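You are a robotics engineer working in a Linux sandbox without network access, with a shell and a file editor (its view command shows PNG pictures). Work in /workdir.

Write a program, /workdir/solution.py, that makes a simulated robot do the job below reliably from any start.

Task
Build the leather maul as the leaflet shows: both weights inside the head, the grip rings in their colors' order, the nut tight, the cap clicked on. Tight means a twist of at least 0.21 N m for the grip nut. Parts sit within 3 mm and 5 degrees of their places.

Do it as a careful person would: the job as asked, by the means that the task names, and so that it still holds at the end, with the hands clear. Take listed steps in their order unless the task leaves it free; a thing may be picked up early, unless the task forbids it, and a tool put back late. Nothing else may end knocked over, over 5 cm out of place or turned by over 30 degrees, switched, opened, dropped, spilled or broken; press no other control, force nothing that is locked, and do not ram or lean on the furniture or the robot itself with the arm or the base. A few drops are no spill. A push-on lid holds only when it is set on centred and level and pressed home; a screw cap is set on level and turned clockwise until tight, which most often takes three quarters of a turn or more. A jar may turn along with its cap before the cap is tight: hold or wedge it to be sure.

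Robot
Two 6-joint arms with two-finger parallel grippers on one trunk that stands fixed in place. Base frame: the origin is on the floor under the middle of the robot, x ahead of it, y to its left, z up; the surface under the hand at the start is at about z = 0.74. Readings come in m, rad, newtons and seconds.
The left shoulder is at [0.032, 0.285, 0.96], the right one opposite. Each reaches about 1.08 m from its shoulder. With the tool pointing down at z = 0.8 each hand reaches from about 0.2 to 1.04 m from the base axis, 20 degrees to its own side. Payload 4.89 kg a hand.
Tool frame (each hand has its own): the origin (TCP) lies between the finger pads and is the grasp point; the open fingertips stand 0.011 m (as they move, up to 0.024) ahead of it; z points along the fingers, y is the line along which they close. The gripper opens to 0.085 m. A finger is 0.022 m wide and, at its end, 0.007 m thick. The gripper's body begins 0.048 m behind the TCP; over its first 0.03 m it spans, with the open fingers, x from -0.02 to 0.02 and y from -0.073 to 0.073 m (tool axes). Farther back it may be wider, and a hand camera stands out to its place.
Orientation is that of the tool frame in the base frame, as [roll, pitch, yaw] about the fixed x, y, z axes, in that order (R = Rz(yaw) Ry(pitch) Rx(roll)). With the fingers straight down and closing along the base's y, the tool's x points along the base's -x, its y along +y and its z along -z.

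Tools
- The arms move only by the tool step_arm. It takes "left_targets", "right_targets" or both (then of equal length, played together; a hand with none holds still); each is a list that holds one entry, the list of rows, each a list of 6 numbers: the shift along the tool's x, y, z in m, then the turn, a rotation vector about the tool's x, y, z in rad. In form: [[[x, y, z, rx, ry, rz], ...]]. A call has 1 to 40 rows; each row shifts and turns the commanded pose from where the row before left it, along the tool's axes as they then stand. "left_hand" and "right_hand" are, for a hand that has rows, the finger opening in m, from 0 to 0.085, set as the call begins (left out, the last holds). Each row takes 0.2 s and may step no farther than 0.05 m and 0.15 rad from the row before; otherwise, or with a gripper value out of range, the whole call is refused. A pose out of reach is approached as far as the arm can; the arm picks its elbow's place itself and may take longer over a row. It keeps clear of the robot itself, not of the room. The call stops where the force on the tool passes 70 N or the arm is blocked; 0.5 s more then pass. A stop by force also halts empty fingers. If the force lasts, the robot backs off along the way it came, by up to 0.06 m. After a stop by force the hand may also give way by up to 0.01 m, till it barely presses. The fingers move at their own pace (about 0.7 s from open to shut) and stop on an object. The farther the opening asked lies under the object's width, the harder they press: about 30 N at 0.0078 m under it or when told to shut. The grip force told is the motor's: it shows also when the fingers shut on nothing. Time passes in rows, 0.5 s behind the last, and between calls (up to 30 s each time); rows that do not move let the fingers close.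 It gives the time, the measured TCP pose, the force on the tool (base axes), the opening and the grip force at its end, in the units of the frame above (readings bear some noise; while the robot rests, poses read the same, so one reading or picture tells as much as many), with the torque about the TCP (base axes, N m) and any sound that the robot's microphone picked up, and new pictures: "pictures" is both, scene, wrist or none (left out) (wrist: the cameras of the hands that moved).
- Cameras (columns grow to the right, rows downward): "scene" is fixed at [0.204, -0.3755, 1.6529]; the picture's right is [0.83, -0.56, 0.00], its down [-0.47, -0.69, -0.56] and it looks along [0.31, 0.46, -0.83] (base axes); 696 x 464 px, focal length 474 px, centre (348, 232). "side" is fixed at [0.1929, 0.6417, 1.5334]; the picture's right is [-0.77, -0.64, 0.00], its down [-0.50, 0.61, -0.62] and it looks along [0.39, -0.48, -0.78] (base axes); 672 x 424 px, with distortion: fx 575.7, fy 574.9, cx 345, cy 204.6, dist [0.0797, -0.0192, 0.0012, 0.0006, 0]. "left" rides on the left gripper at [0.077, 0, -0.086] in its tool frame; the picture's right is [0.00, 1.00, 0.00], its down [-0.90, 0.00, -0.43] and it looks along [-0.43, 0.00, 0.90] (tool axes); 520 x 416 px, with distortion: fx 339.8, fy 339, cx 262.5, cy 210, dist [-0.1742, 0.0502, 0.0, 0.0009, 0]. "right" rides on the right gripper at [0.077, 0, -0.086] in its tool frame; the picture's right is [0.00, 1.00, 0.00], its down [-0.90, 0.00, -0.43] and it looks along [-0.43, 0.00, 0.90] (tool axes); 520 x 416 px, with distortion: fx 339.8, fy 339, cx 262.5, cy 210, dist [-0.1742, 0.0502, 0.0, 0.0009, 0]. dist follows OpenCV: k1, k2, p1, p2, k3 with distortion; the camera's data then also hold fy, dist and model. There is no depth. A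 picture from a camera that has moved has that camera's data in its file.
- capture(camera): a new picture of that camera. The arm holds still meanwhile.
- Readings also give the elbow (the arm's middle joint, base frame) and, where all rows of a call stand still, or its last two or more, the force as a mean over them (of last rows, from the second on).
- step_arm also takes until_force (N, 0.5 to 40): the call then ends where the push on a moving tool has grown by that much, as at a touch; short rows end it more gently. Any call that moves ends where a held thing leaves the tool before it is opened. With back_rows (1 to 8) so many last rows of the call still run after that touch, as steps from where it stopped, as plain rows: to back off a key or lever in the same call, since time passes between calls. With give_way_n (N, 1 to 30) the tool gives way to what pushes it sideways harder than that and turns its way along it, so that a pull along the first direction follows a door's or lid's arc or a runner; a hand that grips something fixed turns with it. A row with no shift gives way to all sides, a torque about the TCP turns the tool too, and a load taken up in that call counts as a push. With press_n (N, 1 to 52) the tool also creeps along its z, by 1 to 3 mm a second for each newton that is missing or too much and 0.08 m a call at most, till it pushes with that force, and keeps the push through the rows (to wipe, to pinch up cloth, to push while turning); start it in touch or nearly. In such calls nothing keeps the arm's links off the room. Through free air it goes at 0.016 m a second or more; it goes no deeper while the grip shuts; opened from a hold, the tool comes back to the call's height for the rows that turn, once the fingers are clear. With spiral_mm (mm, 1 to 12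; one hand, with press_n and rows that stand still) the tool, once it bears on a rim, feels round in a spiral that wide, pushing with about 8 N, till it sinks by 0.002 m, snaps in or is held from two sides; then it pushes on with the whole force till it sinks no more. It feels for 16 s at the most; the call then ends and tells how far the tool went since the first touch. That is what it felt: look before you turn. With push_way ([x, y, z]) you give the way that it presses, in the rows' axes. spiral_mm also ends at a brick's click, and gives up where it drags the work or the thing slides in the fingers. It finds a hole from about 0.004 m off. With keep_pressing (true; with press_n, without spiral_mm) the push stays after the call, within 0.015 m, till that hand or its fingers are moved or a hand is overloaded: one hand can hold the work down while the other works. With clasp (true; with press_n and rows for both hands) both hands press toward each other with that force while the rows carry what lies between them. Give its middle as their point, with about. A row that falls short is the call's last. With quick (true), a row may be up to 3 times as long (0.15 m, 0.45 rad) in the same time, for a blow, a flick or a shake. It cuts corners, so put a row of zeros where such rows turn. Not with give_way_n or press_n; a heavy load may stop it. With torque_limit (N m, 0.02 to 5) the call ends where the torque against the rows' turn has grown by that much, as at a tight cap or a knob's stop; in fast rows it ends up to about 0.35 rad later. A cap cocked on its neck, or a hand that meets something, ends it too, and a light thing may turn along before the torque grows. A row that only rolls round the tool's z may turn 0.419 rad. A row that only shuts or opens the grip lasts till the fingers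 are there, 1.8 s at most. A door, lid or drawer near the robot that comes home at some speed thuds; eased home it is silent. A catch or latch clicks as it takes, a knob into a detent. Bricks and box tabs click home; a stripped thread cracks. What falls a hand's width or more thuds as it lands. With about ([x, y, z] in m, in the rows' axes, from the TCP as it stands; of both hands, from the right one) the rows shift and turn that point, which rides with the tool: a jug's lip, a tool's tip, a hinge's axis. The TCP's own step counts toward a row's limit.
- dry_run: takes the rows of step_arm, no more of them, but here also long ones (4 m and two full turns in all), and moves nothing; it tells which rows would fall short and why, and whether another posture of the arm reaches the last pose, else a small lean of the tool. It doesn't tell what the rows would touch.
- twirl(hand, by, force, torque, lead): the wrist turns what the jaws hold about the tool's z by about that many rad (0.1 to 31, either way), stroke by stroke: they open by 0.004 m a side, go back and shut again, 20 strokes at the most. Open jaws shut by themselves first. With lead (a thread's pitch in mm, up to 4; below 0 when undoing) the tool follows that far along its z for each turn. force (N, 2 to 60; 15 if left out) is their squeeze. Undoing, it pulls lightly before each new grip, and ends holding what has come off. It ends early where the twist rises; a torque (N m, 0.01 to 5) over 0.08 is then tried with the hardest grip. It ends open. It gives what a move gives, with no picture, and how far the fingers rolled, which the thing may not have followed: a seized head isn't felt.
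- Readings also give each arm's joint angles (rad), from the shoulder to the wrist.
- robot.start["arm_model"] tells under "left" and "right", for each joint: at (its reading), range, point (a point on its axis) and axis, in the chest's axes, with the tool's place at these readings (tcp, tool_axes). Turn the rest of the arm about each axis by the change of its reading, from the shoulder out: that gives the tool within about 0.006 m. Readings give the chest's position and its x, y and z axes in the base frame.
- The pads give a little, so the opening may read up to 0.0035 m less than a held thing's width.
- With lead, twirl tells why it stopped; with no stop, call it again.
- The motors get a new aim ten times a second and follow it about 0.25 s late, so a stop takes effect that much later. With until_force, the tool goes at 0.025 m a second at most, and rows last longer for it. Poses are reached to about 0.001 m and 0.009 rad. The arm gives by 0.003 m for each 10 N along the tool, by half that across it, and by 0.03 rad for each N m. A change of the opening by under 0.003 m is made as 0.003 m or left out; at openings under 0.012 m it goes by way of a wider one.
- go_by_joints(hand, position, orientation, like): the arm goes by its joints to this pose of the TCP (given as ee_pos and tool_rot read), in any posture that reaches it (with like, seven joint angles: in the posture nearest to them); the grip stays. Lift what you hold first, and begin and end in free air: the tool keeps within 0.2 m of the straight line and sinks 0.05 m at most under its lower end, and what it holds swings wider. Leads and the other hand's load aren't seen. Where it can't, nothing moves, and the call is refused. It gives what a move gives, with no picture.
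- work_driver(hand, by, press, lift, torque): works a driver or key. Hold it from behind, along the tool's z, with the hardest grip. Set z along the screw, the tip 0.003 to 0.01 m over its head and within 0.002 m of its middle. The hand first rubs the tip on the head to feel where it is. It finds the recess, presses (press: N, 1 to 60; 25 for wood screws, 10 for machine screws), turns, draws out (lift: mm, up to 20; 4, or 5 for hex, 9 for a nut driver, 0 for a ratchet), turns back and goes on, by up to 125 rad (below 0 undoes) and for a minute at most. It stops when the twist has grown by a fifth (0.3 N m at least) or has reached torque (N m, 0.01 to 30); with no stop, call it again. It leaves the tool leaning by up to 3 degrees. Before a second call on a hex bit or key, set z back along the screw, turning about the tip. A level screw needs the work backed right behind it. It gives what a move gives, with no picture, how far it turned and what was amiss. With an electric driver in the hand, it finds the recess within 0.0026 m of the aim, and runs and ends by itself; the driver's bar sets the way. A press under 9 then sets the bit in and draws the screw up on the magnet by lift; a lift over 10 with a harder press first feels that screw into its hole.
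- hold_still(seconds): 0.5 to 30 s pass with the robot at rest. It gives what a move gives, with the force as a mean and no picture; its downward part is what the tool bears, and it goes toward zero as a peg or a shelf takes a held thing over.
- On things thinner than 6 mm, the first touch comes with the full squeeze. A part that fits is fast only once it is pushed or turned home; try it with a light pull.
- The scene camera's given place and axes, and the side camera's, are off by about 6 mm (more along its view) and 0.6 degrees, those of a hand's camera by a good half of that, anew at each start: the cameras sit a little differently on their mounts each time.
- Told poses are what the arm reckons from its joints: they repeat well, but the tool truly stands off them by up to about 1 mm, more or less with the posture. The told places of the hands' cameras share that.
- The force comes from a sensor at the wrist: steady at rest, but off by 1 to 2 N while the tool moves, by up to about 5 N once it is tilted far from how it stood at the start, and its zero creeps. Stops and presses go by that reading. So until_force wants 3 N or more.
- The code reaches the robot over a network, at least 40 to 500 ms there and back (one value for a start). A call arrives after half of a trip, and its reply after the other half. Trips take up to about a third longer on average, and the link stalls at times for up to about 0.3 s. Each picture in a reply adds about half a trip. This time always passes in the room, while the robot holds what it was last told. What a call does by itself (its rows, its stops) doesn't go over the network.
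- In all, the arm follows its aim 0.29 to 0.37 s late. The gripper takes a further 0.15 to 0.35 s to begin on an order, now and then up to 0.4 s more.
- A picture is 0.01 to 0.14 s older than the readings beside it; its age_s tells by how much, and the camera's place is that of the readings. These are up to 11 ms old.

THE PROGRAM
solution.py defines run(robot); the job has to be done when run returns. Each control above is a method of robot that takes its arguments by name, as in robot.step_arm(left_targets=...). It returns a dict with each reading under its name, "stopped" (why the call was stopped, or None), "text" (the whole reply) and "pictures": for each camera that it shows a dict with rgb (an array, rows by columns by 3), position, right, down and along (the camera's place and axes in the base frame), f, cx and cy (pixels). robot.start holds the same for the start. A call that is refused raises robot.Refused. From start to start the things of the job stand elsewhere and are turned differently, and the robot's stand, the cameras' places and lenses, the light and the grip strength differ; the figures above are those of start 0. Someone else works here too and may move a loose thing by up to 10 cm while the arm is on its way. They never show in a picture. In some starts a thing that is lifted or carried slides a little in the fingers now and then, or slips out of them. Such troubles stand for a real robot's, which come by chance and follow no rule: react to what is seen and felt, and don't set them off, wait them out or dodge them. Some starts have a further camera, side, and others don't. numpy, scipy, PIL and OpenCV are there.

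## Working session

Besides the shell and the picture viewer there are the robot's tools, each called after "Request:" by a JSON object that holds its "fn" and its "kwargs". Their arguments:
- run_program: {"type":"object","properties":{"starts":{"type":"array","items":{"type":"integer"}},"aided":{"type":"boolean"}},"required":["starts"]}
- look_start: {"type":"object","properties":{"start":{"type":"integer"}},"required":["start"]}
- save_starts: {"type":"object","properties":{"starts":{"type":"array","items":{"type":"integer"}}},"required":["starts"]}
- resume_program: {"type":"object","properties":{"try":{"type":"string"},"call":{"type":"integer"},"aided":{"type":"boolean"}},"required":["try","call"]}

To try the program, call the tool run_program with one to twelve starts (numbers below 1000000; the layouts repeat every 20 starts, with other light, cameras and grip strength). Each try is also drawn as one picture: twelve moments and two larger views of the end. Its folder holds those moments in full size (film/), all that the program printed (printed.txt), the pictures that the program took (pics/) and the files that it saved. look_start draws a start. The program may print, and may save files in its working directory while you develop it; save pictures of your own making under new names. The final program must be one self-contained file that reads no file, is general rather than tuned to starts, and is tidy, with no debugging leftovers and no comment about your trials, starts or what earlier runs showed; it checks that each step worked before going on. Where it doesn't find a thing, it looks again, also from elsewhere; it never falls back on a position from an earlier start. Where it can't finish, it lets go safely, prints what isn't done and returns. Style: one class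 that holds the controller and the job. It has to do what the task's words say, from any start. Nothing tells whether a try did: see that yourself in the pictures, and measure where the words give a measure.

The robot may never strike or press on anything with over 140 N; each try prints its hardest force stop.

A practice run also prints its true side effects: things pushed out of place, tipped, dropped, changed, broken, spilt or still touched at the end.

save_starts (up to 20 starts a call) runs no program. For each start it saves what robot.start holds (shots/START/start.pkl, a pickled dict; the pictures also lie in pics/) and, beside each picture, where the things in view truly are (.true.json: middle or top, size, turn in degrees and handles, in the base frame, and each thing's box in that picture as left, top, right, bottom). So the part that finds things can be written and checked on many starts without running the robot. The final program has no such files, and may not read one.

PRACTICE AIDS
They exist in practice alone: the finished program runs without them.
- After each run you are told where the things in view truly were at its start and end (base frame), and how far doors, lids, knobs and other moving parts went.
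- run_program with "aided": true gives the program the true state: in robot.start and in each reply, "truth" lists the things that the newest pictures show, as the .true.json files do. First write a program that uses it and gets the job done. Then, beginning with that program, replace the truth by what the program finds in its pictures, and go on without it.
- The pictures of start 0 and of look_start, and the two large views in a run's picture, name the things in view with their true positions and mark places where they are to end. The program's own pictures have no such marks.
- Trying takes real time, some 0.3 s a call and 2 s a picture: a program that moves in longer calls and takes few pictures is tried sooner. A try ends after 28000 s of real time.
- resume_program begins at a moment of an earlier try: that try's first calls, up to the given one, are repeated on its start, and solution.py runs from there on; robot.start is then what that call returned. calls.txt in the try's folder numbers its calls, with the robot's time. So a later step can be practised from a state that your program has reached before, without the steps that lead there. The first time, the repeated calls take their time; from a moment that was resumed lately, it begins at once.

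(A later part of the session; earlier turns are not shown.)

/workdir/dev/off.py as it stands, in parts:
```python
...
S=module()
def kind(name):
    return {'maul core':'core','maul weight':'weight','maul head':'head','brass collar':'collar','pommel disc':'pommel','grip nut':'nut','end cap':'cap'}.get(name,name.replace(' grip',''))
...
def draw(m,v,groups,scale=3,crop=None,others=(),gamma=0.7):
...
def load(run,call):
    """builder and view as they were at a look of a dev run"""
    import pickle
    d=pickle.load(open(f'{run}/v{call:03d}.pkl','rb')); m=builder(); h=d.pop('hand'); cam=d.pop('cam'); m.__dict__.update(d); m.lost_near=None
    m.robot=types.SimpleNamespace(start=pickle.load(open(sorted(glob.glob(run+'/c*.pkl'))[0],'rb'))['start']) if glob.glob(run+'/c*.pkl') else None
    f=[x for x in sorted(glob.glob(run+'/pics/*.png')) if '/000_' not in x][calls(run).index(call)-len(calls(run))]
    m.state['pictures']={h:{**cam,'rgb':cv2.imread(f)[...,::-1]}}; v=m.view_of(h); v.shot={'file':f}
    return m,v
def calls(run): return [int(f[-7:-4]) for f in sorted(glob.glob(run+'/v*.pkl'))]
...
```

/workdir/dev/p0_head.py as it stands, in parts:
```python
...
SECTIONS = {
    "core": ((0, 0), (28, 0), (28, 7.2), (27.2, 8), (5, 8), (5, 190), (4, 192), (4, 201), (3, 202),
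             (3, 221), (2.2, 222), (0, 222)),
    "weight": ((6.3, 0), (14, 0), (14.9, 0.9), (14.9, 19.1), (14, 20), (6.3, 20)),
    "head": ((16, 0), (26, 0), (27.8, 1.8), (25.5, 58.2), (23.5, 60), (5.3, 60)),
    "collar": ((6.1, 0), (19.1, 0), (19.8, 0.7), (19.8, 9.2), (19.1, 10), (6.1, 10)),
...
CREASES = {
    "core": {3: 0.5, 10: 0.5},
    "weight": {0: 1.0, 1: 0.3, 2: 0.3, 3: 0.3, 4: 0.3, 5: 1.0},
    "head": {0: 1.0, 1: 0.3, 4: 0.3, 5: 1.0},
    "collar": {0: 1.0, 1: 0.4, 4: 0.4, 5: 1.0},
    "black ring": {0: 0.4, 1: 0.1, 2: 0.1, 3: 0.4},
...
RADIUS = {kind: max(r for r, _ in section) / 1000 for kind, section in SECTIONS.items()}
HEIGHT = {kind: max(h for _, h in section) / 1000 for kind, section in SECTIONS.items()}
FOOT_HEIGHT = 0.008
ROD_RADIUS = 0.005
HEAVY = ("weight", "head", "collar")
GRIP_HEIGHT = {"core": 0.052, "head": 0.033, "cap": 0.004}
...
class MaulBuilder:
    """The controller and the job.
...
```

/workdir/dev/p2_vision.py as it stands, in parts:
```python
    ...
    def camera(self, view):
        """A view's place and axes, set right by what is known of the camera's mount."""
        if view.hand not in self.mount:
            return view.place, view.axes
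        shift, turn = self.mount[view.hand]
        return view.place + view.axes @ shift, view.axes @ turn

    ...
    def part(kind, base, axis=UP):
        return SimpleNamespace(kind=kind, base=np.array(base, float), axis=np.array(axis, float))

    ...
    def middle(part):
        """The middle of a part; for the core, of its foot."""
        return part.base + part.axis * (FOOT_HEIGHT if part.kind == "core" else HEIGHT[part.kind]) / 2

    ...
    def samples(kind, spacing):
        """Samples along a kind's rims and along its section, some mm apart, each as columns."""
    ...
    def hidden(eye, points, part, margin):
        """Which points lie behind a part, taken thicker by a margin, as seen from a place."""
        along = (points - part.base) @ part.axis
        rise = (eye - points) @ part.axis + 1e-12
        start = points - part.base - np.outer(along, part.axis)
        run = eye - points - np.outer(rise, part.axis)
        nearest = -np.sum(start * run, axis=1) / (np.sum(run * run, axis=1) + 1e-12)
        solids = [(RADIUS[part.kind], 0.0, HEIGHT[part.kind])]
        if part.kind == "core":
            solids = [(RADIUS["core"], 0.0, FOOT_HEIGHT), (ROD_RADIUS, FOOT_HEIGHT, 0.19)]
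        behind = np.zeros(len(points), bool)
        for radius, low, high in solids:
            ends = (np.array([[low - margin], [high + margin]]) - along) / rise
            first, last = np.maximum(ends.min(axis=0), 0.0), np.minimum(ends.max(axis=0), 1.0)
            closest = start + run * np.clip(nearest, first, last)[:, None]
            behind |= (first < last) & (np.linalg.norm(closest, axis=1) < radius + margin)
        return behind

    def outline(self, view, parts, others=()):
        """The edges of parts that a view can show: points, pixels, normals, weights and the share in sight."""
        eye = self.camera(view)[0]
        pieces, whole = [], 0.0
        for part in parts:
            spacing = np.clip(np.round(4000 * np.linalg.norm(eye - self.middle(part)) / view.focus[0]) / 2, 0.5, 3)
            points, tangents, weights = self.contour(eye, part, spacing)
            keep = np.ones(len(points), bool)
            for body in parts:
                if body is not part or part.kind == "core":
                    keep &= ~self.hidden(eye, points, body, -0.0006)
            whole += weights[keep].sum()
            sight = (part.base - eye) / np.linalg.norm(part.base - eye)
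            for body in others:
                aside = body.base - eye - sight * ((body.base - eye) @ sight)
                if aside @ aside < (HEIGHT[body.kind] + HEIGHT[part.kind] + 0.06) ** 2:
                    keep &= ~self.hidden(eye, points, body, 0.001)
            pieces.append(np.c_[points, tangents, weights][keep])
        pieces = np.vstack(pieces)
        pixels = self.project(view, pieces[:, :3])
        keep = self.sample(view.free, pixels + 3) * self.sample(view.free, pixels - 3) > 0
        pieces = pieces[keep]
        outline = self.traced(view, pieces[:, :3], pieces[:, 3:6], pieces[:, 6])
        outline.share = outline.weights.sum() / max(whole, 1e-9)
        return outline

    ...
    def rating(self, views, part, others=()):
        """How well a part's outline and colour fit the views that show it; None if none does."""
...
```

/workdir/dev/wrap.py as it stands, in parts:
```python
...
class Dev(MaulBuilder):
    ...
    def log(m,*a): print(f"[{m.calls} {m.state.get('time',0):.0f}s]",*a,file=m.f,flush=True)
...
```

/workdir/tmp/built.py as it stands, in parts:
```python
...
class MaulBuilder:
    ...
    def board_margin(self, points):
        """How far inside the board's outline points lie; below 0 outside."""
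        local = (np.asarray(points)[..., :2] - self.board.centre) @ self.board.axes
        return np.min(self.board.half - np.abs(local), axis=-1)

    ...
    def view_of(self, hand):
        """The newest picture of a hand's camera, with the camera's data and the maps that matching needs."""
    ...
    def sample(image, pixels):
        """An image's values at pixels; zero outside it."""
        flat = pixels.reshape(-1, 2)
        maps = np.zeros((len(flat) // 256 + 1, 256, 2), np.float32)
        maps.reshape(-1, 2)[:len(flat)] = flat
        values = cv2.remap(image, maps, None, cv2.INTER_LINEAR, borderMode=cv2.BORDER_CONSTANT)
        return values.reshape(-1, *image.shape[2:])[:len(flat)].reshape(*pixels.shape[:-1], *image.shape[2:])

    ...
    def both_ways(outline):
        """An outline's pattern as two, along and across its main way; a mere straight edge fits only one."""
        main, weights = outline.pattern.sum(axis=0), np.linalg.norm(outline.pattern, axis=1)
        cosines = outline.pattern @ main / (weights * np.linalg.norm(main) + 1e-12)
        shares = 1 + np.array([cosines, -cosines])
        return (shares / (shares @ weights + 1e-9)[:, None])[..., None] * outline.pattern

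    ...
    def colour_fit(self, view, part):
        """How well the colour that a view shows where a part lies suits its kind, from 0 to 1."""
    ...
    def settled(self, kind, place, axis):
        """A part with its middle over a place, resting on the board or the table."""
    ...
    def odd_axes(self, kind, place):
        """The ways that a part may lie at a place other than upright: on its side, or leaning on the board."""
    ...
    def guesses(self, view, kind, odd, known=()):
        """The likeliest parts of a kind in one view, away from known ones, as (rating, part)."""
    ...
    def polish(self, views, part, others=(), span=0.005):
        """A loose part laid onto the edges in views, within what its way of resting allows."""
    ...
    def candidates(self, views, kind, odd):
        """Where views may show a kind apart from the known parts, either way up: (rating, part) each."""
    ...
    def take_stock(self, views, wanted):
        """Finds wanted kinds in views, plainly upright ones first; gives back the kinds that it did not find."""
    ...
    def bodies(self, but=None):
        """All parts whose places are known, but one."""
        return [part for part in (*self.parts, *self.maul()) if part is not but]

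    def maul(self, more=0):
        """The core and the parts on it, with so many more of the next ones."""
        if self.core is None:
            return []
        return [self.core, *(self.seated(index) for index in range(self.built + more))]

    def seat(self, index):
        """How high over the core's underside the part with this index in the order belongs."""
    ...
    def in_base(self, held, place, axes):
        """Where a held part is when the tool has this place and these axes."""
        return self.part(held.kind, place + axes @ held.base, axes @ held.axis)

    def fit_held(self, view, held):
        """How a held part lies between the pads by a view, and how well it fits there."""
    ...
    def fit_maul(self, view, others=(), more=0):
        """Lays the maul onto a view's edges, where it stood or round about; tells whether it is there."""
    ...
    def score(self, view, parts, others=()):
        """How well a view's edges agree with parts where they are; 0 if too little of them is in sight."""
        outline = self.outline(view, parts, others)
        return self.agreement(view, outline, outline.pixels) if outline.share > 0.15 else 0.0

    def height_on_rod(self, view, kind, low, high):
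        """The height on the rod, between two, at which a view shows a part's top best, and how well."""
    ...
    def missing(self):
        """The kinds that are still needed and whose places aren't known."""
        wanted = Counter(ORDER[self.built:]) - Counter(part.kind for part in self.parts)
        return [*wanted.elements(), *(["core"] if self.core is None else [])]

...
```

```bash
cd /workdir; for r in runs/01[3-7]_* runs/02[67]_*; do n=$(grep -c 'slipped out' $r/log.txt); t=$(grep -c 'TEST' $r/log.txt); if [ $n -gt 0 ]; then echo "== $r tests=$t $(grep -o 'built [0-9]*' $r/printed.txt | head -1)"; grep -A14 'slipped out' $r/log.txt | grep -E 'slipped out|stock' | cut -c1-150; fi; done 2>/dev/null | head -190; ls -d runs/01[3-7]_* runs/02[67]_* | wc -l
```

```text
== runs/013_start22 tests=0 built 15
[58 155s] !! TROUBLE the head slipped out of the fingers
[62 165s] stock 2 views 0 s missing [] ['head [0.557 0.366 0.752] [0. 0. 1.] 0.80']
== runs/013_start24 tests=0 built 15
[115 283s] !! TROUBLE the cream ring slipped out of the fingers
[119 292s] stock 2 views 0 s missing [] ['cream ring [ 0.662 -0.097  0.752] [0. 0. 1.] 0.81']
== runs/013_start34 tests=0 built 15
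[190 439s] !! TROUBLE the brown ring slipped out of the fingers
[195 453s] stock 2 views 0 s missing [] ['brown ring [ 0.63  -0.056  0.751] [0. 0. 1.] 0.81']
== runs/015_start40 tests=2 built 15
[138 383s] !! TROUBLE the red ring slipped out of the fingers
[144 398s] stock 2 views 2 s missing ['red ring'] []
== runs/015_start41 tests=2 built 13
[228 530s] !! TROUBLE the nut slipped out of the fingers
[232 538s] stock 2 views 3 s missing [] ['nut [0.801 0.126 0.75 ] [0.77 0.01 0.63] 0.68']
[237 553s] stock 2 views 2 s missing [] ['nut [ 0.471 -0.047  0.752] [-0.87  0.    0.49] 0.61']
== runs/015_start46 tests=2 built 15
[41 124s] !! TROUBLE the weight slipped out of the fingers
[46 133s] stock 2 views 3 s missing [] ['weight [0.561 0.277 0.752] [0. 0. 1.] 0.64', 'pommel [0.53  0.282 0.771] [1.   0.01 0.02] 0.59']
[303 884s] !! TROUBLE the cap slipped out of the fingers
[307 893s] stock 2 views 0 s missing [] ['cap [0.661 0.042 0.752] [0. 0. 1.] 0.87']
== runs/015_start49 tests=2 built 15
[30 98s] !! TROUBLE the weight slipped out of the fingers
[34 109s] stock 2 views 0 s missing [] ['weight [0.647 0.081 0.751] [0. 0. 1.] 0.65']
[236 564s] !! TROUBLE the pommel slipped out of the fingers
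[240 576s] stock 2 views 0 s missing [] ['pommel [ 0.563 -0.01   0.751] [0. 0. 1.] 0.84']
== runs/015_start56 tests=1 built 2
[59 170s] !! TROUBLE the head slipped out of the fingers
[63 181s] stock 2 views 6 s missing ['head'] []
[76 218s] stock 8 views 17 s missing ['head'] []
== runs/015_start57 tests=3 
[59 154s] !! TROUBLE the head slipped out of the fingers
[63 162s] stock 2 views 7 s missing [] ['head [0.504 0.254 0.78 ] [-0.05  1.    0.  ] 0.78']
[100 264s] !! TROUBLE the collar slipped out of the fingers
[105 277s] stock 2 views 0 s missing [] ['collar [0.429 0.17  0.74 ] [0. 0. 1.] 0.67']
[127 338s] !! TROUBLE the black ring slipped out of the fingers
[132 350s] stock 2 views 0 s missing [] ['black ring [ 0.496 -0.11   0.752] [0. 0. 1.] 0.81']
[203 515s] !! TROUBLE the red ring slipped out of the fingers
[208 526s] stock 2 views 0 s missing [] ['red ring [ 0.587 -0.001  0.752] [0. 0. 1.] 0.81']
== runs/015_start58 tests=1 built 1
[45 136s] !! TROUBLE the weight slipped out of the fingers
[50 148s] stock 2 views 3 s missing [] ['weight [ 0.804 -0.21   0.751] [0.77 0.02 0.64] 0.50']
[55 165s] stock 2 views 2 s missing ['weight'] []
== runs/015_start59 tests=2 built 15
[89 239s] !! TROUBLE the black ring slipped out of the fingers
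[93 247s] stock 2 views 0 s missing [] ['black ring [ 0.715 -0.181  0.752] [0. 0. 1.] 0.81']
== runs/016_start60 tests=2 built 4
[36 122s] !! TROUBLE the weight slipped out of the fingers
[43 134s] stock 2 views 0 s missing [] []
[67 195s] !! TROUBLE the head slipped out of the fingers
[72 205s] stock 2 views 1 s missing [] ['head [0.542 0.423 0.752] [0. 0. 1.] 0.78']
[85 242s] !! TROUBLE the head slipped out of the fingers
[93 259s] stock 2 views 0 s missing [] []
== runs/016_start61 tests=2 built 5
[49 159s] !! TROUBLE the weight slipped out of the fingers
[58 180s] stock 2 views 0 s missing [] []
[85 255s] !! TROUBLE the collar slipped out of the fingers
[94 278s] stock 2 views 0 s missing [] []
== runs/016_start63 tests=2 built 6
[95 295s] !! TROUBLE the black ring slipped out of the fingers
[103 313s] stock 2 views 0 s missing [] []
== runs/016_start66 tests=2 built 13
[152 390s] !! TROUBLE the red ring slipped out of the fingers
[161 407s] stock 2 views 0 s missing [] []
[231 554s] !! TROUBLE the nut slipped out of the fingers
[235 562s] stock 2 views 5 s missing [] ['nut [0.682 0.105 0.766] [-0.36  0.93  0.  ] 0.48']
== runs/016_start70 tests=2 built 5
[64 194s] !! TROUBLE the head slipped out of the fingers
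[68 204s] stock 2 views 1 s missing [] ['head [0.524 0.277 0.752] [0. 0. 1.] 0.78']
[92 267s] !! TROUBLE the collar slipped out of the fingers
[97 278s] stock 2 views 0 s missing [] ['collar [0.735 0.081 0.752] [0. 0. 1.] 0.78']
== runs/016_start76 tests=2 built 15
[46 154s] !! TROUBLE the weight slipped out of the fingers
[50 162s] stock 2 views 1 s missing [] ['weight [0.609 0.085 0.752] [0. 0. 1.] 0.64']
[88 256s] !! TROUBLE the collar slipped out of the fingers
[92 266s] stock 2 views 0 s missing [] ['collar [0.689 0.003 0.752] [0. 0. 1.] 0.83']
[218 562s] !! TROUBLE the black ring slipped out of the fingers
[226 582s] stock 2 views 0 s missing [] ['black ring [ 0.637 -0.101  0.752] [0. 0. 1.] 0.78']
[252 638s] !! TROUBLE the pommel slipped out of the fingers
[261 658s] stock 2 views 0 s missing [] []
== runs/016_start77 tests=2 built 15
[243 570s] !! TROUBLE the nut slipped out of the fingers
[252 590s] stock 2 views 0 s missing [] []
== runs/016_start78 tests=1 built 3
[50 156s] !! TROUBLE the weight slipped out of the fingers
[57 169s] stock 2 views 0 s missing [] []
== runs/017_start93 tests=0 built 0
[116 531s] !! TROUBLE the nut slipped out of the fingers
== runs/026_start123 tests=0 built 15
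[126 458s] !! TROUBLE the collar slipped out of the fingers
[130 468s] stock 2 views 1 s missing [] ['collar [ 0.717 -0.033  0.752] [0. 0. 1.] 0.80', 'black ring [0.654 0.056 0.752] [0. 0. 1.] 0.79']
== runs/026_start128 tests=0 built 15
[33 128s] !! TROUBLE the head slipped out of the fingers
[38 139s] stock 2 views 1 s missing [] ['head [0.557 0.378 0.752] [0. 0. 1.] 0.79']
[79 266s] !! TROUBLE the head slipped out of the fingers
[83 276s] stock 2 views 1 s missing [] ['head [0.558 0.377 0.752] [0. 0. 1.] 0.79']
== runs/026_start129 tests=0 built 15
[86 278s] !! TROUBLE the head slipped out of the fingers
[93 295s] stock 2 views 0 s missing [] []
[102 320s] !! TROUBLE the collar slipped out of the fingers
[108 333s] stock 2 views 1 s missing [] ['cap [0.733 0.304 0.768] [ 0.  0. -1.] 0.83', 'collar [0.721 0.086 0.752] [0. 0. 1.] 0.81']
[456 1357s] !! TROUBLE the cap slipped out of the fingers
[460 1364s] stock 2 views 6 s missing [] ['cap [0.539 0.312 0.752] [0. 0. 1.] 0.85']
== runs/026_start130 tests=0 built 13
[63 232s] !! TROUBLE the weight slipped out of the fingers
[69 248s] stock 2 views 5 s missing [] ['weight [ 0.571 -0.011  0.766] [0.7  0.71 0.  ] 0.41']
[108 375s] !! TROUBLE the head slipped out of the fingers
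[113 386s] stock 2 views 1 s missing [] ['head [0.604 0.301 0.751] [0. 0. 1.] 0.77']
[294 894s] !! TROUBLE the nut slipped out of the fingers
[299 908s] stock 2 views 0 s missing [] ['nut [0.692 0.085 0.751] [0. 0. 1.] 0.73']
== runs/026_start136 tests=0 built 15
[200 626s] !! TROUBLE the red ring slipped out of the fingers
[205 635s] stock 2 views 0 s missing [] ['red ring [ 0.738 -0.336  0.752] [0. 0. 1.] 0.82']
== runs/026_start46 tests=0 built 15
[143 464s] !! TROUBLE the black ring slipped out of the fingers
[148 473s] stock 2 views 0 s missing [] ['black ring [ 0.743 -0.157  0.752] [0. 0. 1.] 0.80']
[377 1141s] !! TROUBLE the pommel slipped out of the fingers
[381 1149s] stock 2 views 0 s missing [] ['pommel [0.776 0.181 0.752] [0. 0. 1.] 0.75']
== runs/026_start93 tests=0 built 15
[88 292s] !! TROUBLE the weight slipped out of the fingers
[95 306s] stock 2 views 0 s missing [] []
== runs/027_start148 tests=0 built 3
[97 354s] !! TROUBLE the head slipped out of the fingers
[102 364s] stock 2 views 8 s missing [] ['head [0.755 0.331 0.78 ] [-0.82  0.57 -0.  ] 0.72']
== runs/027_start151 tests=0 built 15
[238 734s] !! TROUBLE the pommel slipped out of the fingers
[243 745s] stock 2 views 1 s missing [] ['pommel [0.703 0.114 0.752] [0. 0. 1.] 0.82']
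[268 818s] !! TROUBLE the nut slipped out of the fingers
[272 827s] stock 2 views 0 s missing [] ['nut [ 0.683 -0.125  0.752] [0. 0. 1.] 0.78']
== runs/027_start153 tests=0 built 15
[97 330s] !! TROUBLE the collar slipped out of the fingers
[101 340s] stock 2 views 1 s missing [] ['black ring [0.752 0.002 0.752] [0. 0. 1.] 0.79', 'collar [ 0.853 -0.114  0.752] [0. 0. 1.] 0.76']
[234 682s] !! TROUBLE the black ring slipped out of the fingers
[242 705s] stock 2 views 0 s missing [] ['black ring [0.677 0.024 0.752] [0. 0. 1.] 0.78']
== runs/027_start156 tests=0 built 1
[110 356s] !! TROUBLE the weight slipped out of the fingers
[114 367s] stock 2 views 6 s missing [] ['weight [0.553 0.198 0.752] [0. 0. 1.] 0.42']
58
```

```bash
cd /workdir; cp -r dev tmp/dev_B; python3 - <<'EOF'
def sub(f,a,b):
    s=open(f).read(); assert s.count(a)==1,(f,a,s.count(a)); open(f,'w').write(s.replace(a,b))
sub('dev/p0_head.py','''HEAVY = (''','''# The cylinders (radius, from, to) inside the kinds that have a step, by which they hide some of their own edges.
STEPS = {"core": ((0.028, 0.0, FOOT_HEIGHT), (ROD_RADIUS, FOOT_HEIGHT, 0.19)),
         "nut": ((0.008, 0.0, 0.004), (0.0132, 0.004, 0.015))}
HEAVY = (''')
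sub('dev/p2_vision.py','''        solids = [(RADIUS[part.kind], 0.0, HEIGHT[part.kind])]
        if part.kind == "core":
            solids = [(RADIUS["core"], 0.0, FOOT_HEIGHT), (ROD_RADIUS, FOOT_HEIGHT, 0.19)]
        behind = np.zeros(len(points), bool)
        for radius, low, high in solids:
''','''        behind = np.zeros(len(points), bool)
        for radius, low, high in STEPS.get(part.kind, [(RADIUS[part.kind], 0.0, HEIGHT[part.kind])]):
''')
sub('dev/p2_vision.py','''if body is not part or part.kind == "core":''','''if body is not part or part.kind in STEPS:''')
EOF
cat > tmp/nset.py <<'EOF'
import sys,re,pickle; sys.path.insert(0,'dev')
from off import *
rows=[]
for r in sorted(glob.glob('runs/01[4567]_*')+glob.glob('runs/02[67]_*')):
    cs=calls(r)
    near={int(x.group(1)) for x in (re.match(r'\[(\d+) .*review nut',l) for l in open(r+'/log.txt')) if x}
    for i,c in enumerate(cs):
        d=pickle.load(open(f'{r}/v{c:03d}.pkl','rb'))
        if d['held'] and any(h.kind=='nut' for h in d['held'].values()): continue
        for t in d['state'].get('truth') or []:
            if t['name']=='grip nut' and t['centre'][2]<0.769 and (c in near or i<8 or (t['tilt']>80 and d['built'] in(0,13))): rows.append((r,c,i,t))
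from collections import Counter
print(Counter(t['tilt'] for *_,t in rows)); pickle.dump(rows,open('tmp/nset.pkl','wb'))
EOF
OMP_NUM_THREADS=1 python3 tmp/nset.py
cat > tmp/nvar.py <<'EOF'
import sys,re,pickle; sys.path.insert(0,'dev')
from off import *
rows=pickle.load(open('tmp/nset.pkl','rb'))
ST=S.STEPS['nut']
V={'now':(S.SECTIONS['nut'],S.CREASES['nut'],None),
 'true':(((4.6, 0), (8, 0), (8, 4), (13, 4), (13.9, 5), (13.9, 13.8), (12.9, 15), (4.6, 15)),{0:1.0,1:0.7,2:0.3,3:0.5,6:0.5,7:1.0},ST),
 'true2':(((4.6, 0), (8, 0), (8, 4), (13, 4), (13.8, 5), (13.9, 13.8), (12.9, 15), (4.6, 15)),{0:1.0,1:1.0,3:0.5,6:0.5,7:1.0},ST),
}
res={k:[] for k in V}
sel=[x for j,x in enumerate(rows) if x[3]['tilt']>0 or j%2==0]
for r,c,i,t in sel[int(sys.argv[1])::2]:
    try: m,v=load(r,c)
    except Exception: continue
    if not m.mount: 
        m2,_=load(r,calls(r)[9]); m.mount=m2.mount; m.board=m2.board
    C=np.array(t['centre']); lying=80<t['tilt']<100
    if m.outline(v,[m.settled('nut',C,S.UP)]).share<0.8 or m.board_margin(C)<0.01: continue
    dist=np.linalg.norm(m.camera(v)[0]-C)
    if dist>0.45: continue
    for k,(sec,cr,st) in V.items():
        S.SECTIONS['nut'],S.CREASES['nut']=sec,cr; S.MaulBuilder.samples.cache_clear(); S.STEPS.pop('nut',0)
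        if st: S.STEPS['nut']=st
        up=m.polish([v],m.settled('nut',C,S.UP)); ru=m.rating([v],up) or 0
        fl=m.polish([v],m.settled('nut',C,-S.UP)); rf=m.rating([v],fl) or 0
        ly=[m.polish([v],m.settled('nut',C,ax)) for ax in m.odd_axes('nut',C)[:24:1 if lying else 5]]; rl=[m.rating([v],p) or 0 for p in ly]; j=int(np.argmax(rl))
        res[k].append((round(t['tilt']/90),dist,ru,rf,rl[j],max(rl[(j+d)%24] for d in (11,12,13)) if lying else 0,np.hypot(*(1000*(m.middle([up,ly[j],fl][round(t['tilt']/90)])-C))[:2])))
pickle.dump(res,open(f'tmp/nvar{sys.argv[1]}.pkl','wb'))
EOF
(OMP_NUM_THREADS=1 timeout 500 python3 tmp/nvar.py 0 & OMP_NUM_THREADS=1 timeout 500 python3 tmp/nvar.py 1; wait)
cat > tmp/nrep.py <<'EOF'
import pickle,numpy as np
np.set_printoptions(precision=2,suppress=True,linewidth=200)
a,b=(pickle.load(open(f'/workdir/tmp/nvar{i}.pkl','rb')) for i in (0,1))
P=lambda x:np.percentile(x,[0,10,50,100])
for k in a:
    x=np.array(a[k]+b[k]); print(k)
    for ly in (0,1,2):
        for far in (1,0):
            y=x[(x[:,0]==ly)&((x[:,1]>0.22)==far)]
            if len(y):
                own=y[:,[2,4,3][ly]]; rest=np.max(np.delete(y[:,2:6],[0,2,1][ly],axis=1)[:,:2],axis=1)
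                print('   ',['upright','lying','flipped'][ly],'far' if far else 'near',len(y),'own',P(own),'lead',P(own-rest),'over-reverse',P(own-y[:,5]) if ly==1 else '','err',np.percentile(y[:,6],[50,90]))
EOF
python3 tmp/nrep.py
```

```text
Counter({0: 452, 90: 105, 180: 15})
now
    upright far 73 own [0.65 0.73 0.76 0.82] lead [0.12 0.14 0.16 0.22] over-reverse  err [0.74 1.68]
    upright near 42 own [0.49 0.63 0.72 0.79] lead [-0.03  0.11  0.21  0.29] over-reverse  err [0.47 1.17]
    lying far 21 own [0.39 0.42 0.52 0.74] lead [-0.08  0.08  0.18  0.33] over-reverse [0.03 0.04 0.14 0.26] err [1.11 2.83]
    lying near 29 own [0.29 0.38 0.5  0.63] lead [0.08 0.14 0.25 0.34] over-reverse [0.   0.01 0.09 0.26] err [0.71 1.38]
    flipped far 9 own [0.61 0.65 0.67 0.72] lead [-0.13 -0.12 -0.07  0.07] over-reverse  err [0.98 1.28]
    flipped near 2 own [0.52 0.53 0.59 0.67] lead [0.01 0.01 0.04 0.08] over-reverse  err [0.39 0.5 ]
true
    upright far 73 own [0.64 0.73 0.76 0.82] lead [0.14 0.22 0.24 0.32] over-reverse  err [0.72 1.66]
    upright near 42 own [0.49 0.63 0.72 0.79] lead [0.13 0.23 0.28 0.35] over-reverse  err [0.48 1.16]
    lying far 21 own [0.25 0.32 0.45 0.74] lead [-0.14  0.    0.1   0.3 ] over-reverse [0.01 0.04 0.2  0.32] err [1.16 3.55]
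    lying near 29 own [0.25 0.36 0.45 0.61] lead [0.07 0.11 0.17 0.43] over-reverse [0.01 0.04 0.15 0.28] err [0.46 1.03]
    flipped far 9 own [0.5  0.54 0.58 0.6 ] lead [-0.23 -0.23 -0.19  0.03] over-reverse  err [1.06 1.25]
    flipped near 2 own [0.51 0.52 0.57 0.63] lead [-0.03 -0.02  0.02  0.07] over-reverse  err [0.39 0.51]
true2
    upright far 73 own [0.65 0.73 0.76 0.82] lead [0.14 0.22 0.24 0.31] over-reverse  err [0.74 1.68]
    upright near 42 own [0.49 0.63 0.72 0.79] lead [0.13 0.23 0.28 0.35] over-reverse  err [0.47 1.17]
    lying far 21 own [0.24 0.32 0.45 0.74] lead [-0.14 -0.01  0.1   0.29] over-reverse [0.01 0.04 0.21 0.35] err [1.19 3.57]
    lying near 29 own [0.26 0.37 0.44 0.61] lead [0.06 0.11 0.18 0.43] over-reverse [0.01 0.04 0.15 0.28] err [0.46 1.2 ]
    flipped far 9 own [0.48 0.53 0.57 0.6 ] lead [-0.24 -0.23 -0.2  -0.  ] over-reverse  err [1.09 1.21]
    flipped near 2 own [0.5  0.51 0.56 0.62] lead [-0.04 -0.03  0.01  0.06] over-reverse  err [0.37 0.49]
```

```bash
cd /workdir; cp tmp/dev_B/p0_head.py tmp/dev_B/p2_vision.py dev/; cat > tmp/wchk.py <<'EOF'
import sys,re,pickle,copy; sys.path.insert(0,'dev')
from off import *
V={'old':(((5.4, 0.9), (6.3, 0), (14, 0), (14.9, 0.9), (14.9, 19.1), (14, 20), (6.3, 20), (5.4, 19.1)),{0: 0.7, 1: 1.0, 2: 0.7, 3: 0.7, 4: 0.7, 5: 0.7, 6: 1.0, 7: 0.7}),'new':(S.SECTIONS['weight'],S.CREASES['weight'])}
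res={k:{'held':[],'seat':[],'maul':[]} for k in V}
for r in sorted(glob.glob('runs/01[4567]_*')+glob.glob('runs/02[67]_*'))[int(sys.argv[1])::2]:
    for c in calls(r):
        d=pickle.load(open(f'{r}/v{c:03d}.pkl','rb'))
        if d['built']>2 or d['core'] is None or d['core'].axis[2]<0.99: continue
        L=[l for l in open(r+'/log.txt') if l.startswith(f'[{c} ')]
        held=any('] held' in l for l in L); seat=any('seat weight' in l for l in L) and any('] maul True' in l for l in L)
        if not(held or seat): continue
        for k,(sec,cr) in V.items():
            S.SECTIONS['weight'],S.CREASES['weight']=sec,cr; S.MaulBuilder.samples.cache_clear(); m,v=load(r,c); T=m.state['truth']
            def err(p,name):
                C=p.base+p.axis*S.HEIGHT[p.kind]/2; ts=[t['centre'] for t in T if t['name']==name]
                return 1000*(C-min(ts,key=lambda t:np.linalg.norm(C-t))) if ts else np.zeros(3)
            if held and m.held:
                h,s=m.fit_held(v,m.held[v.hand]); p=m.in_base(h,*v.tool)
                ok=m.fit_maul(v,[p]); sm=m.score(v,m.maul(),[*m.parts,p])
                if not ok: continue
                e=err(p,'maul '+h.kind)-err(m.core,'maul core')
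                res[k]['held' if h.kind=='weight' else 'maul'].append([s,sm,np.hypot(*e[:2])])
            elif seat:
                m.fit_maul(v,more=1); hh,s=m.height_on_rod(v,'weight',m.seat(m.built)-0.004,S.HEIGHT['core']+0.002); res[k]['seat'].append([s,m.score(v,m.maul(1),m.parts),1000*(hh-m.seat(m.built))])
pickle.dump(res,open(f'tmp/wchk{sys.argv[1]}.pkl','wb'))
EOF
(OMP_NUM_THREADS=1 timeout 560 python3 tmp/wchk.py 0 & OMP_NUM_THREADS=1 timeout 560 python3 tmp/wchk.py 1; wait)
python3 - <<'EOF'
import pickle,numpy as np
np.set_printoptions(precision=2,suppress=True,linewidth=200)
a,b=(pickle.load(open(f'/workdir/tmp/wchk{i}.pkl','rb')) for i in (0,1))
for w in ('held','maul','seat'):
    for k in a:
        x=np.array(a[k][w]+b[k][w]); print(w,k,len(x),*np.percentile(x,[0,10,50,90,100],axis=0).T)
EOF
```

```text
held old 88 [0.67 0.68 0.73 0.76 0.78] [0.51 0.56 0.62 0.7  0.74] [0.05 0.23 0.71 1.34 2.13]
held new 88 [0.63 0.71 0.75 0.78 0.8 ] [0.52 0.56 0.63 0.7  0.74] [0.06 0.23 0.72 1.33 2.2 ]
maul old 42 [0.47 0.56 0.61 0.68 0.74] [0.46 0.48 0.53 0.56 0.6 ] [0.1  0.38 0.82 1.55 3.18]
maul new 42 [0.47 0.56 0.61 0.68 0.74] [0.47 0.5  0.55 0.58 0.62] [0.1  0.39 0.8  1.55 3.24]
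seat old 82 [0.53 0.6  0.66 0.69 0.71] [0.51 0.55 0.59 0.66 0.7 ] [-3.6   0.    0.4   1.16  2.4 ]
seat new 82 [0.55 0.64 0.7  0.74 0.75] [0.52 0.56 0.61 0.66 0.71] [-2.8 -0.8  0.   0.4  1.6]
```

```bash
cd /workdir; cat > tmp/resurvey.py <<'EOF'
import sys,re,pickle,copy,time; sys.path.insert(0,'dev')
from off import *
for r in sorted(glob.glob('runs/01[3456]_*')+glob.glob('runs/02[67]_*'))[int(sys.argv[1])::2]:
    cs=calls(r); first=next((int(x.group(1)) for x in (re.match(r'\[(\d+) .*board top',l) for l in open(r+'/log.txt')) if x),None)
    sv=[c for c in cs if first and c<first][-8:]
    if len(sv)<8: continue
    m,_=load(r,cs[cs.index(sv[-1])+1]); m.held={}; m.built=0; views=[]; T={}
    for c in sv:
        mm,v=load(r,c); m.state=mm.state; views.append(m.view_of(v.hand))
        for t in mm.state.get('truth') or []: T[t['name'],tuple(np.round(t['centre'],2))]=t
    m.core,m.parts=None,[]; t0=time.time(); miss=m.take_stock(views,m.missing()); bad=[]; ws=[]
    for p in m.bodies():
        C=p.base+p.axis*S.HEIGHT[p.kind]/2; ts=[t for t in T.values() if kind(t['name'])==p.kind]
        e=min([np.linalg.norm(C-t['centre']) for t in ts] or [9])
        if e>0.005: bad.append((p.kind,round(e,3)))
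        if p.kind=='weight': ws.append(round(float(m.rating(views,p,m.bodies(p))),2))
    print(r,miss,bad,ws,f'{time.time()-t0:.0f}s',flush=True)
EOF
(OMP_NUM_THREADS=1 timeout 560 python3 tmp/resurvey.py 0 > tmp/w0.txt 2>&1 & OMP_NUM_THREADS=1 timeout 560 python3 tmp/resurvey.py 1 > tmp/w1.txt 2>&1; wait); cat tmp/w0.txt tmp/w1.txt
```

```text
runs/016_start60 [] [] [0.66, 0.61] 20s
runs/016_start63 [] [] [0.67, 0.63] 17s
runs/016_start67 ['core'] [] [0.59, 0.56] 68s
runs/016_start76 [] [] [0.61, 0.57] 16s
runs/016_start78 [] [] [0.62, 0.6] 16s
runs/026_start120 [] [] [0.65, 0.62] 19s
runs/026_start128 [] [] [0.63, 0.63] 21s
runs/026_start130 [] [] [0.66, 0.65] 69s
runs/026_start136 [] [] [0.64, 0.63] 16s
runs/026_start32 [] [] [0.67, 0.65] 16s
runs/026_start46 [] [] [0.63, 0.67] 35s
runs/027_start141 [] [] [0.67, 0.6] 15s
runs/027_start148 [] [] [0.62, 0.6] 17s
runs/027_start150 [] [] [0.65, 0.65] 80s
runs/027_start153 [] [] [0.66, 0.6] 16s
runs/016_start61 [] [] [0.66, 0.63] 25s
runs/016_start66 [] [] [0.65, 0.66] 39s
runs/016_start70 [] [] [0.65, 0.63] 15s
runs/016_start77 [] [] [0.62, 0.62] 20s
runs/016_start79 [] [] [0.62, 0.57] 31s
runs/026_start123 [] [] [0.7, 0.64] 15s
runs/026_start129 [] [] [0.69, 0.61] 36s
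runs/026_start131 [] [] [0.62, 0.62] 29s
runs/026_start205 [] [] [0.64, 0.7] 32s
runs/026_start41 [] [] [0.63, 0.56] 15s
runs/026_start93 [] [] [0.66, 0.64] 44s
runs/027_start146 [] [] [0.65, 0.67] 32s
runs/027_start149 [] [] [0.69, 0.58] 37s
runs/027_start151 [] [] [0.65, 0.64] 32s
runs/027_start156 [] [] [0.61, 0.57] 17s
```

```bash
cd /workdir; for r in runs/0*_start7 runs/0*_start27 runs/0*_start47 runs/0*_start67; do [ -f $r/log.txt ] && { echo == $r; grep -E 'stock|board top|!!|review core|pick core' $r/log.txt | head -12 | cut -c1-230; }; done; cat runs/019_start207/calls.txt | head -70 | tail -52 | tr '\n' ';'
```

```text
== runs/013_start27
[14 32s] stock 6 views 18 s missing [] ['core [ 0.556 -0.143  0.769] [-1.    0.02 -0.09] 0.48']
[17 64s] board top 0.7519 [ 0.744 -0.009] [0.1616 0.4152]
[17 64s] stock 6 views 4 s missing [] ['core [ 0.556 -0.143  0.769] [-1.    0.01 -0.09] 0.48']
[17 64s] ===== pick core right [179.  35.] [ 0.5555 -0.1429  0.7685] [-0.9957  0.0148 -0.0915]
[19 81s] review core 0.32819135368659824 err [ 7.1 -3.2  2.3] tilt 95.3/97
[21 86s] review core 0.2191720747865224 err [ 7.1 -3.2  2.3] tilt 95.3/97
[21 86s] !! TROUBLE the core is no longer where it was
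[22 88s] !! search ['core']
[26 102s] stock 2 views 7 s missing [] ['core [ 0.549 -0.144  0.768] [-0.99  0.01 -0.12] 0.54']
[26 102s] ===== pick core right [179.  35.] [ 0.5495 -0.1436  0.7684] [-0.9928  0.0102 -0.1192]
[28 118s] review core 0.42564975129260646 err [-0.3 -0.5 -2.3] tilt 97.4/97
[30 123s] review core 0.4978895663865081 err [-0.4  0.5 -2.7] tilt 97.4/97
== runs/015_start47
[14 30s] stock 6 views 29 s missing [] ['core [ 0.549 -0.144  0.769] [-0.99  0.01 -0.11] 0.56']
[17 69s] board top 0.750905 [ 0.744 -0.01 ] [0.1616 0.4162]
[17 69s] stock 6 views 5 s missing [] ['core [ 0.549 -0.144  0.768] [-0.99  0.01 -0.11] 0.56']
[17 69s] ===== pick core right [180.  35.] [ 0.5495 -0.1443  0.7675] [-0.9941  0.008  -0.1085]
[19 88s] review core 0.4017903168631182 err [-0.6 -4.7 -1.1] tilt 96.6/97
[21 93s] review core 0.5289150345831846 err [ 0.  -1.3 -3.2] tilt 97.1/97
[23 97s] !! set down core
[98 300s] !! jam black ring at 0.088
[199 520s] !! TROUBLE the black ring could not be brought to the rod
[199 520s] !! set down black ring
[292 905s] !! set down cap
== runs/016_start67
[18 39s] stock 8 views 83 s missing [] ['weight [0.641 0.216 0.752] [0. 0. 1.] 0.58', 'core [ 0.549 -0.143  0.769] [-0.99  0.   -0.11] 0.44']
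[21 78s] board top 0.752225 [ 0.745 -0.01 ] [0.1626 0.4162]
[21 78s] stock 8 views 9 s missing [] ['weight [0.641 0.216 0.752] [0. 0. 1.] 0.58', 'core [ 0.549 -0.143  0.769] [-0.99  0.   -0.11] 0.44']
[21 78s] ===== pick core right [180.  35.] [ 0.5486 -0.1434  0.7689] [-0.9936  0.002  -0.1134]
[23 103s] review core 0.46403428510500894 err [-1.1  0.7 -0.8] tilt 96.9/97
[25 109s] review core 0.5383838217493395 err [-0.9  0.7 -2.1] tilt 97.3/97
[27 113s] !! set down core
[57 193s] !! jam weight at 0.193
[292 948s] !! set down cap
19 68.6 s step_arm;20 77.4 s step_arm;21 79.0 s step_arm;22 82.5 s step_arm;23 84.5 s step_arm;24 108.1 s step_arm;25 116.7 s step_arm;26 117.6 s step_arm;27 121.8 s step_arm;28 122.8 s step_arm;29 124.8 s step_arm;30 126.5 s step_arm;31 132.5 s step_arm;32 141.2 s step_arm;33 143.6 s step_arm;34 145.4 s step_arm;35 147.0 s step_arm;36 148.7 s step_arm;37 152.9 s step_arm;38 157.8 s step_arm;39 166.4 s step_arm;40 167.3 s step_arm;41 171.1 s step_arm;42 172.1 s step_arm;43 173.4 s step_arm;44 174.9 s step_arm;45 178.6 s step_arm;46 179.5 s step_arm;47 181.6 s step_arm;48 184.4 s step_arm;49 186.7 s step_arm;50 187.6 s step_arm;51 189.7 s step_arm;52 198.5 s step_arm;53 200.8 s step_arm;54 202.3 s step_arm;55 204.3 s step_arm;56 205.8 s step_arm;57 206.8 s step_arm;58 210.3 s step_arm;59 218.9 s step_arm;60 219.9 s step_arm;61 223.6 s step_arm;62 224.6 s step_arm;63 225.9 s step_arm;64 228.1 s step_arm;65 232.7 s step_arm;66 233.6 s step_arm;67 235.8 s step_arm;68 244.6 s step_arm;69 246.1 s step_arm;70 247.6 s step_arm;
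```

```bash
cd /workdir; cat > tmp/core7.py <<'EOF'
import sys,re,pickle,copy,time; sys.path.insert(0,'dev')
from off import *
r='runs/016_start67'; cs=calls(r); sv=cs[:8]
m,_=load(r,cs[8]); core=m.core; m.held={}; m.built=0; views=[]
for c in sv:
    mm,v=load(r,c); m.state=mm.state; w=m.view_of(v.hand); w.shot=v.shot; views.append(w)
print(core)
ims=[]
for v in views:
    o=m.outline(v,[core],m.parts); p=m.polish([v],core,m.parts); e=np.tensordot(m.both_ways(o),m.sample(v.edges,o.pixels)) if len(o.points) else None
    print(v.hand,round(o.share,2),m.rating([v],core,m.parts),m.rating([v],p,m.parts),e,round(m.colour_fit(v,core),2),[(round(g[0],2),g[1].base.round(3),g[1].axis.round(2)) for g in m.guesses(v,'core',True,m.parts)[:2]])
    ims.append(draw(m,v,[[core]],scale=1))
cv2.imwrite('tmp/nutpics.png',np.vstack([np.hstack(ims[:4]),np.hstack(ims[4:])]))
m.core=None
for rt,p in sorted(m.candidates(views,'core',True),key=lambda x:-x[0]): print(round(rt,2),p.base.round(4),p.axis.round(3))
EOF
OMP_NUM_THREADS=1 python3 tmp/core7.py
```

```text
namespace(kind='core', base=array([ 0.55, -0.14,  0.77]), axis=array([-0.99,  0.  , -0.11]), rating=np.float64(0.43636207370324515))
left 0.0 None None None 1.0 []
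left 0.0 None None None 0.02 [(np.float64(0.25), array([0.7 , 0.4 , 0.78]), array([-0.  , -0.99, -0.11]))]
left 0.27 None None [0.44 0.48] 1.0 [(np.float64(0.29), array([ 0.55, -0.14,  0.77]), array([-0.99,  0.  , -0.11]))]
left 0.0 None None None 0.02 []
right 0.43 0.4863501500180338 0.483807858285179 [0.56 0.52] 0.62 [(np.float64(0.27), array([ 0.55, -0.14,  0.77]), array([-0.99,  0.  , -0.11])), (np.float64(0.24), array([ 0.55, -0.14,  0.77]), array([-0.98, -0.17, -0.11]))]
right 0.69 0.32836435773491673 0.36205352754229336 [0.6  0.35] 1.0 []
right 0.32 0.5345409284073958 0.5366644929564518 [0.57 0.61] 1.0 []
right 0.52 0.4905148331320247 0.499894563942706 [0.66 0.52] 0.7 [(np.float64(0.32), array([ 0.55, -0.14,  0.77]), array([-0.99,  0.  , -0.11])), (np.float64(0.24), array([ 0.55, -0.14,  0.77]), array([-0.98, -0.17, -0.11]))]
0.24 [ 0.55 -0.14  0.77] [-0.99 -0.03 -0.11]
0.22 [ 0.54 -0.14  0.77] [-0.99 -0.05 -0.1 ]
0.17 [ 0.53 -0.14  0.74] [0. 0. 1.]
0.11 [ 0.56 -0.13  0.77] [-0.99 -0.1  -0.12]
0.02 [0.73 0.38 0.75] [0. 0. 1.]
0.01 [0.71 0.39 0.75] [0. 0. 1.]
0.01 [0.69 0.41 0.78] [ 0.08 -0.99 -0.13]
```

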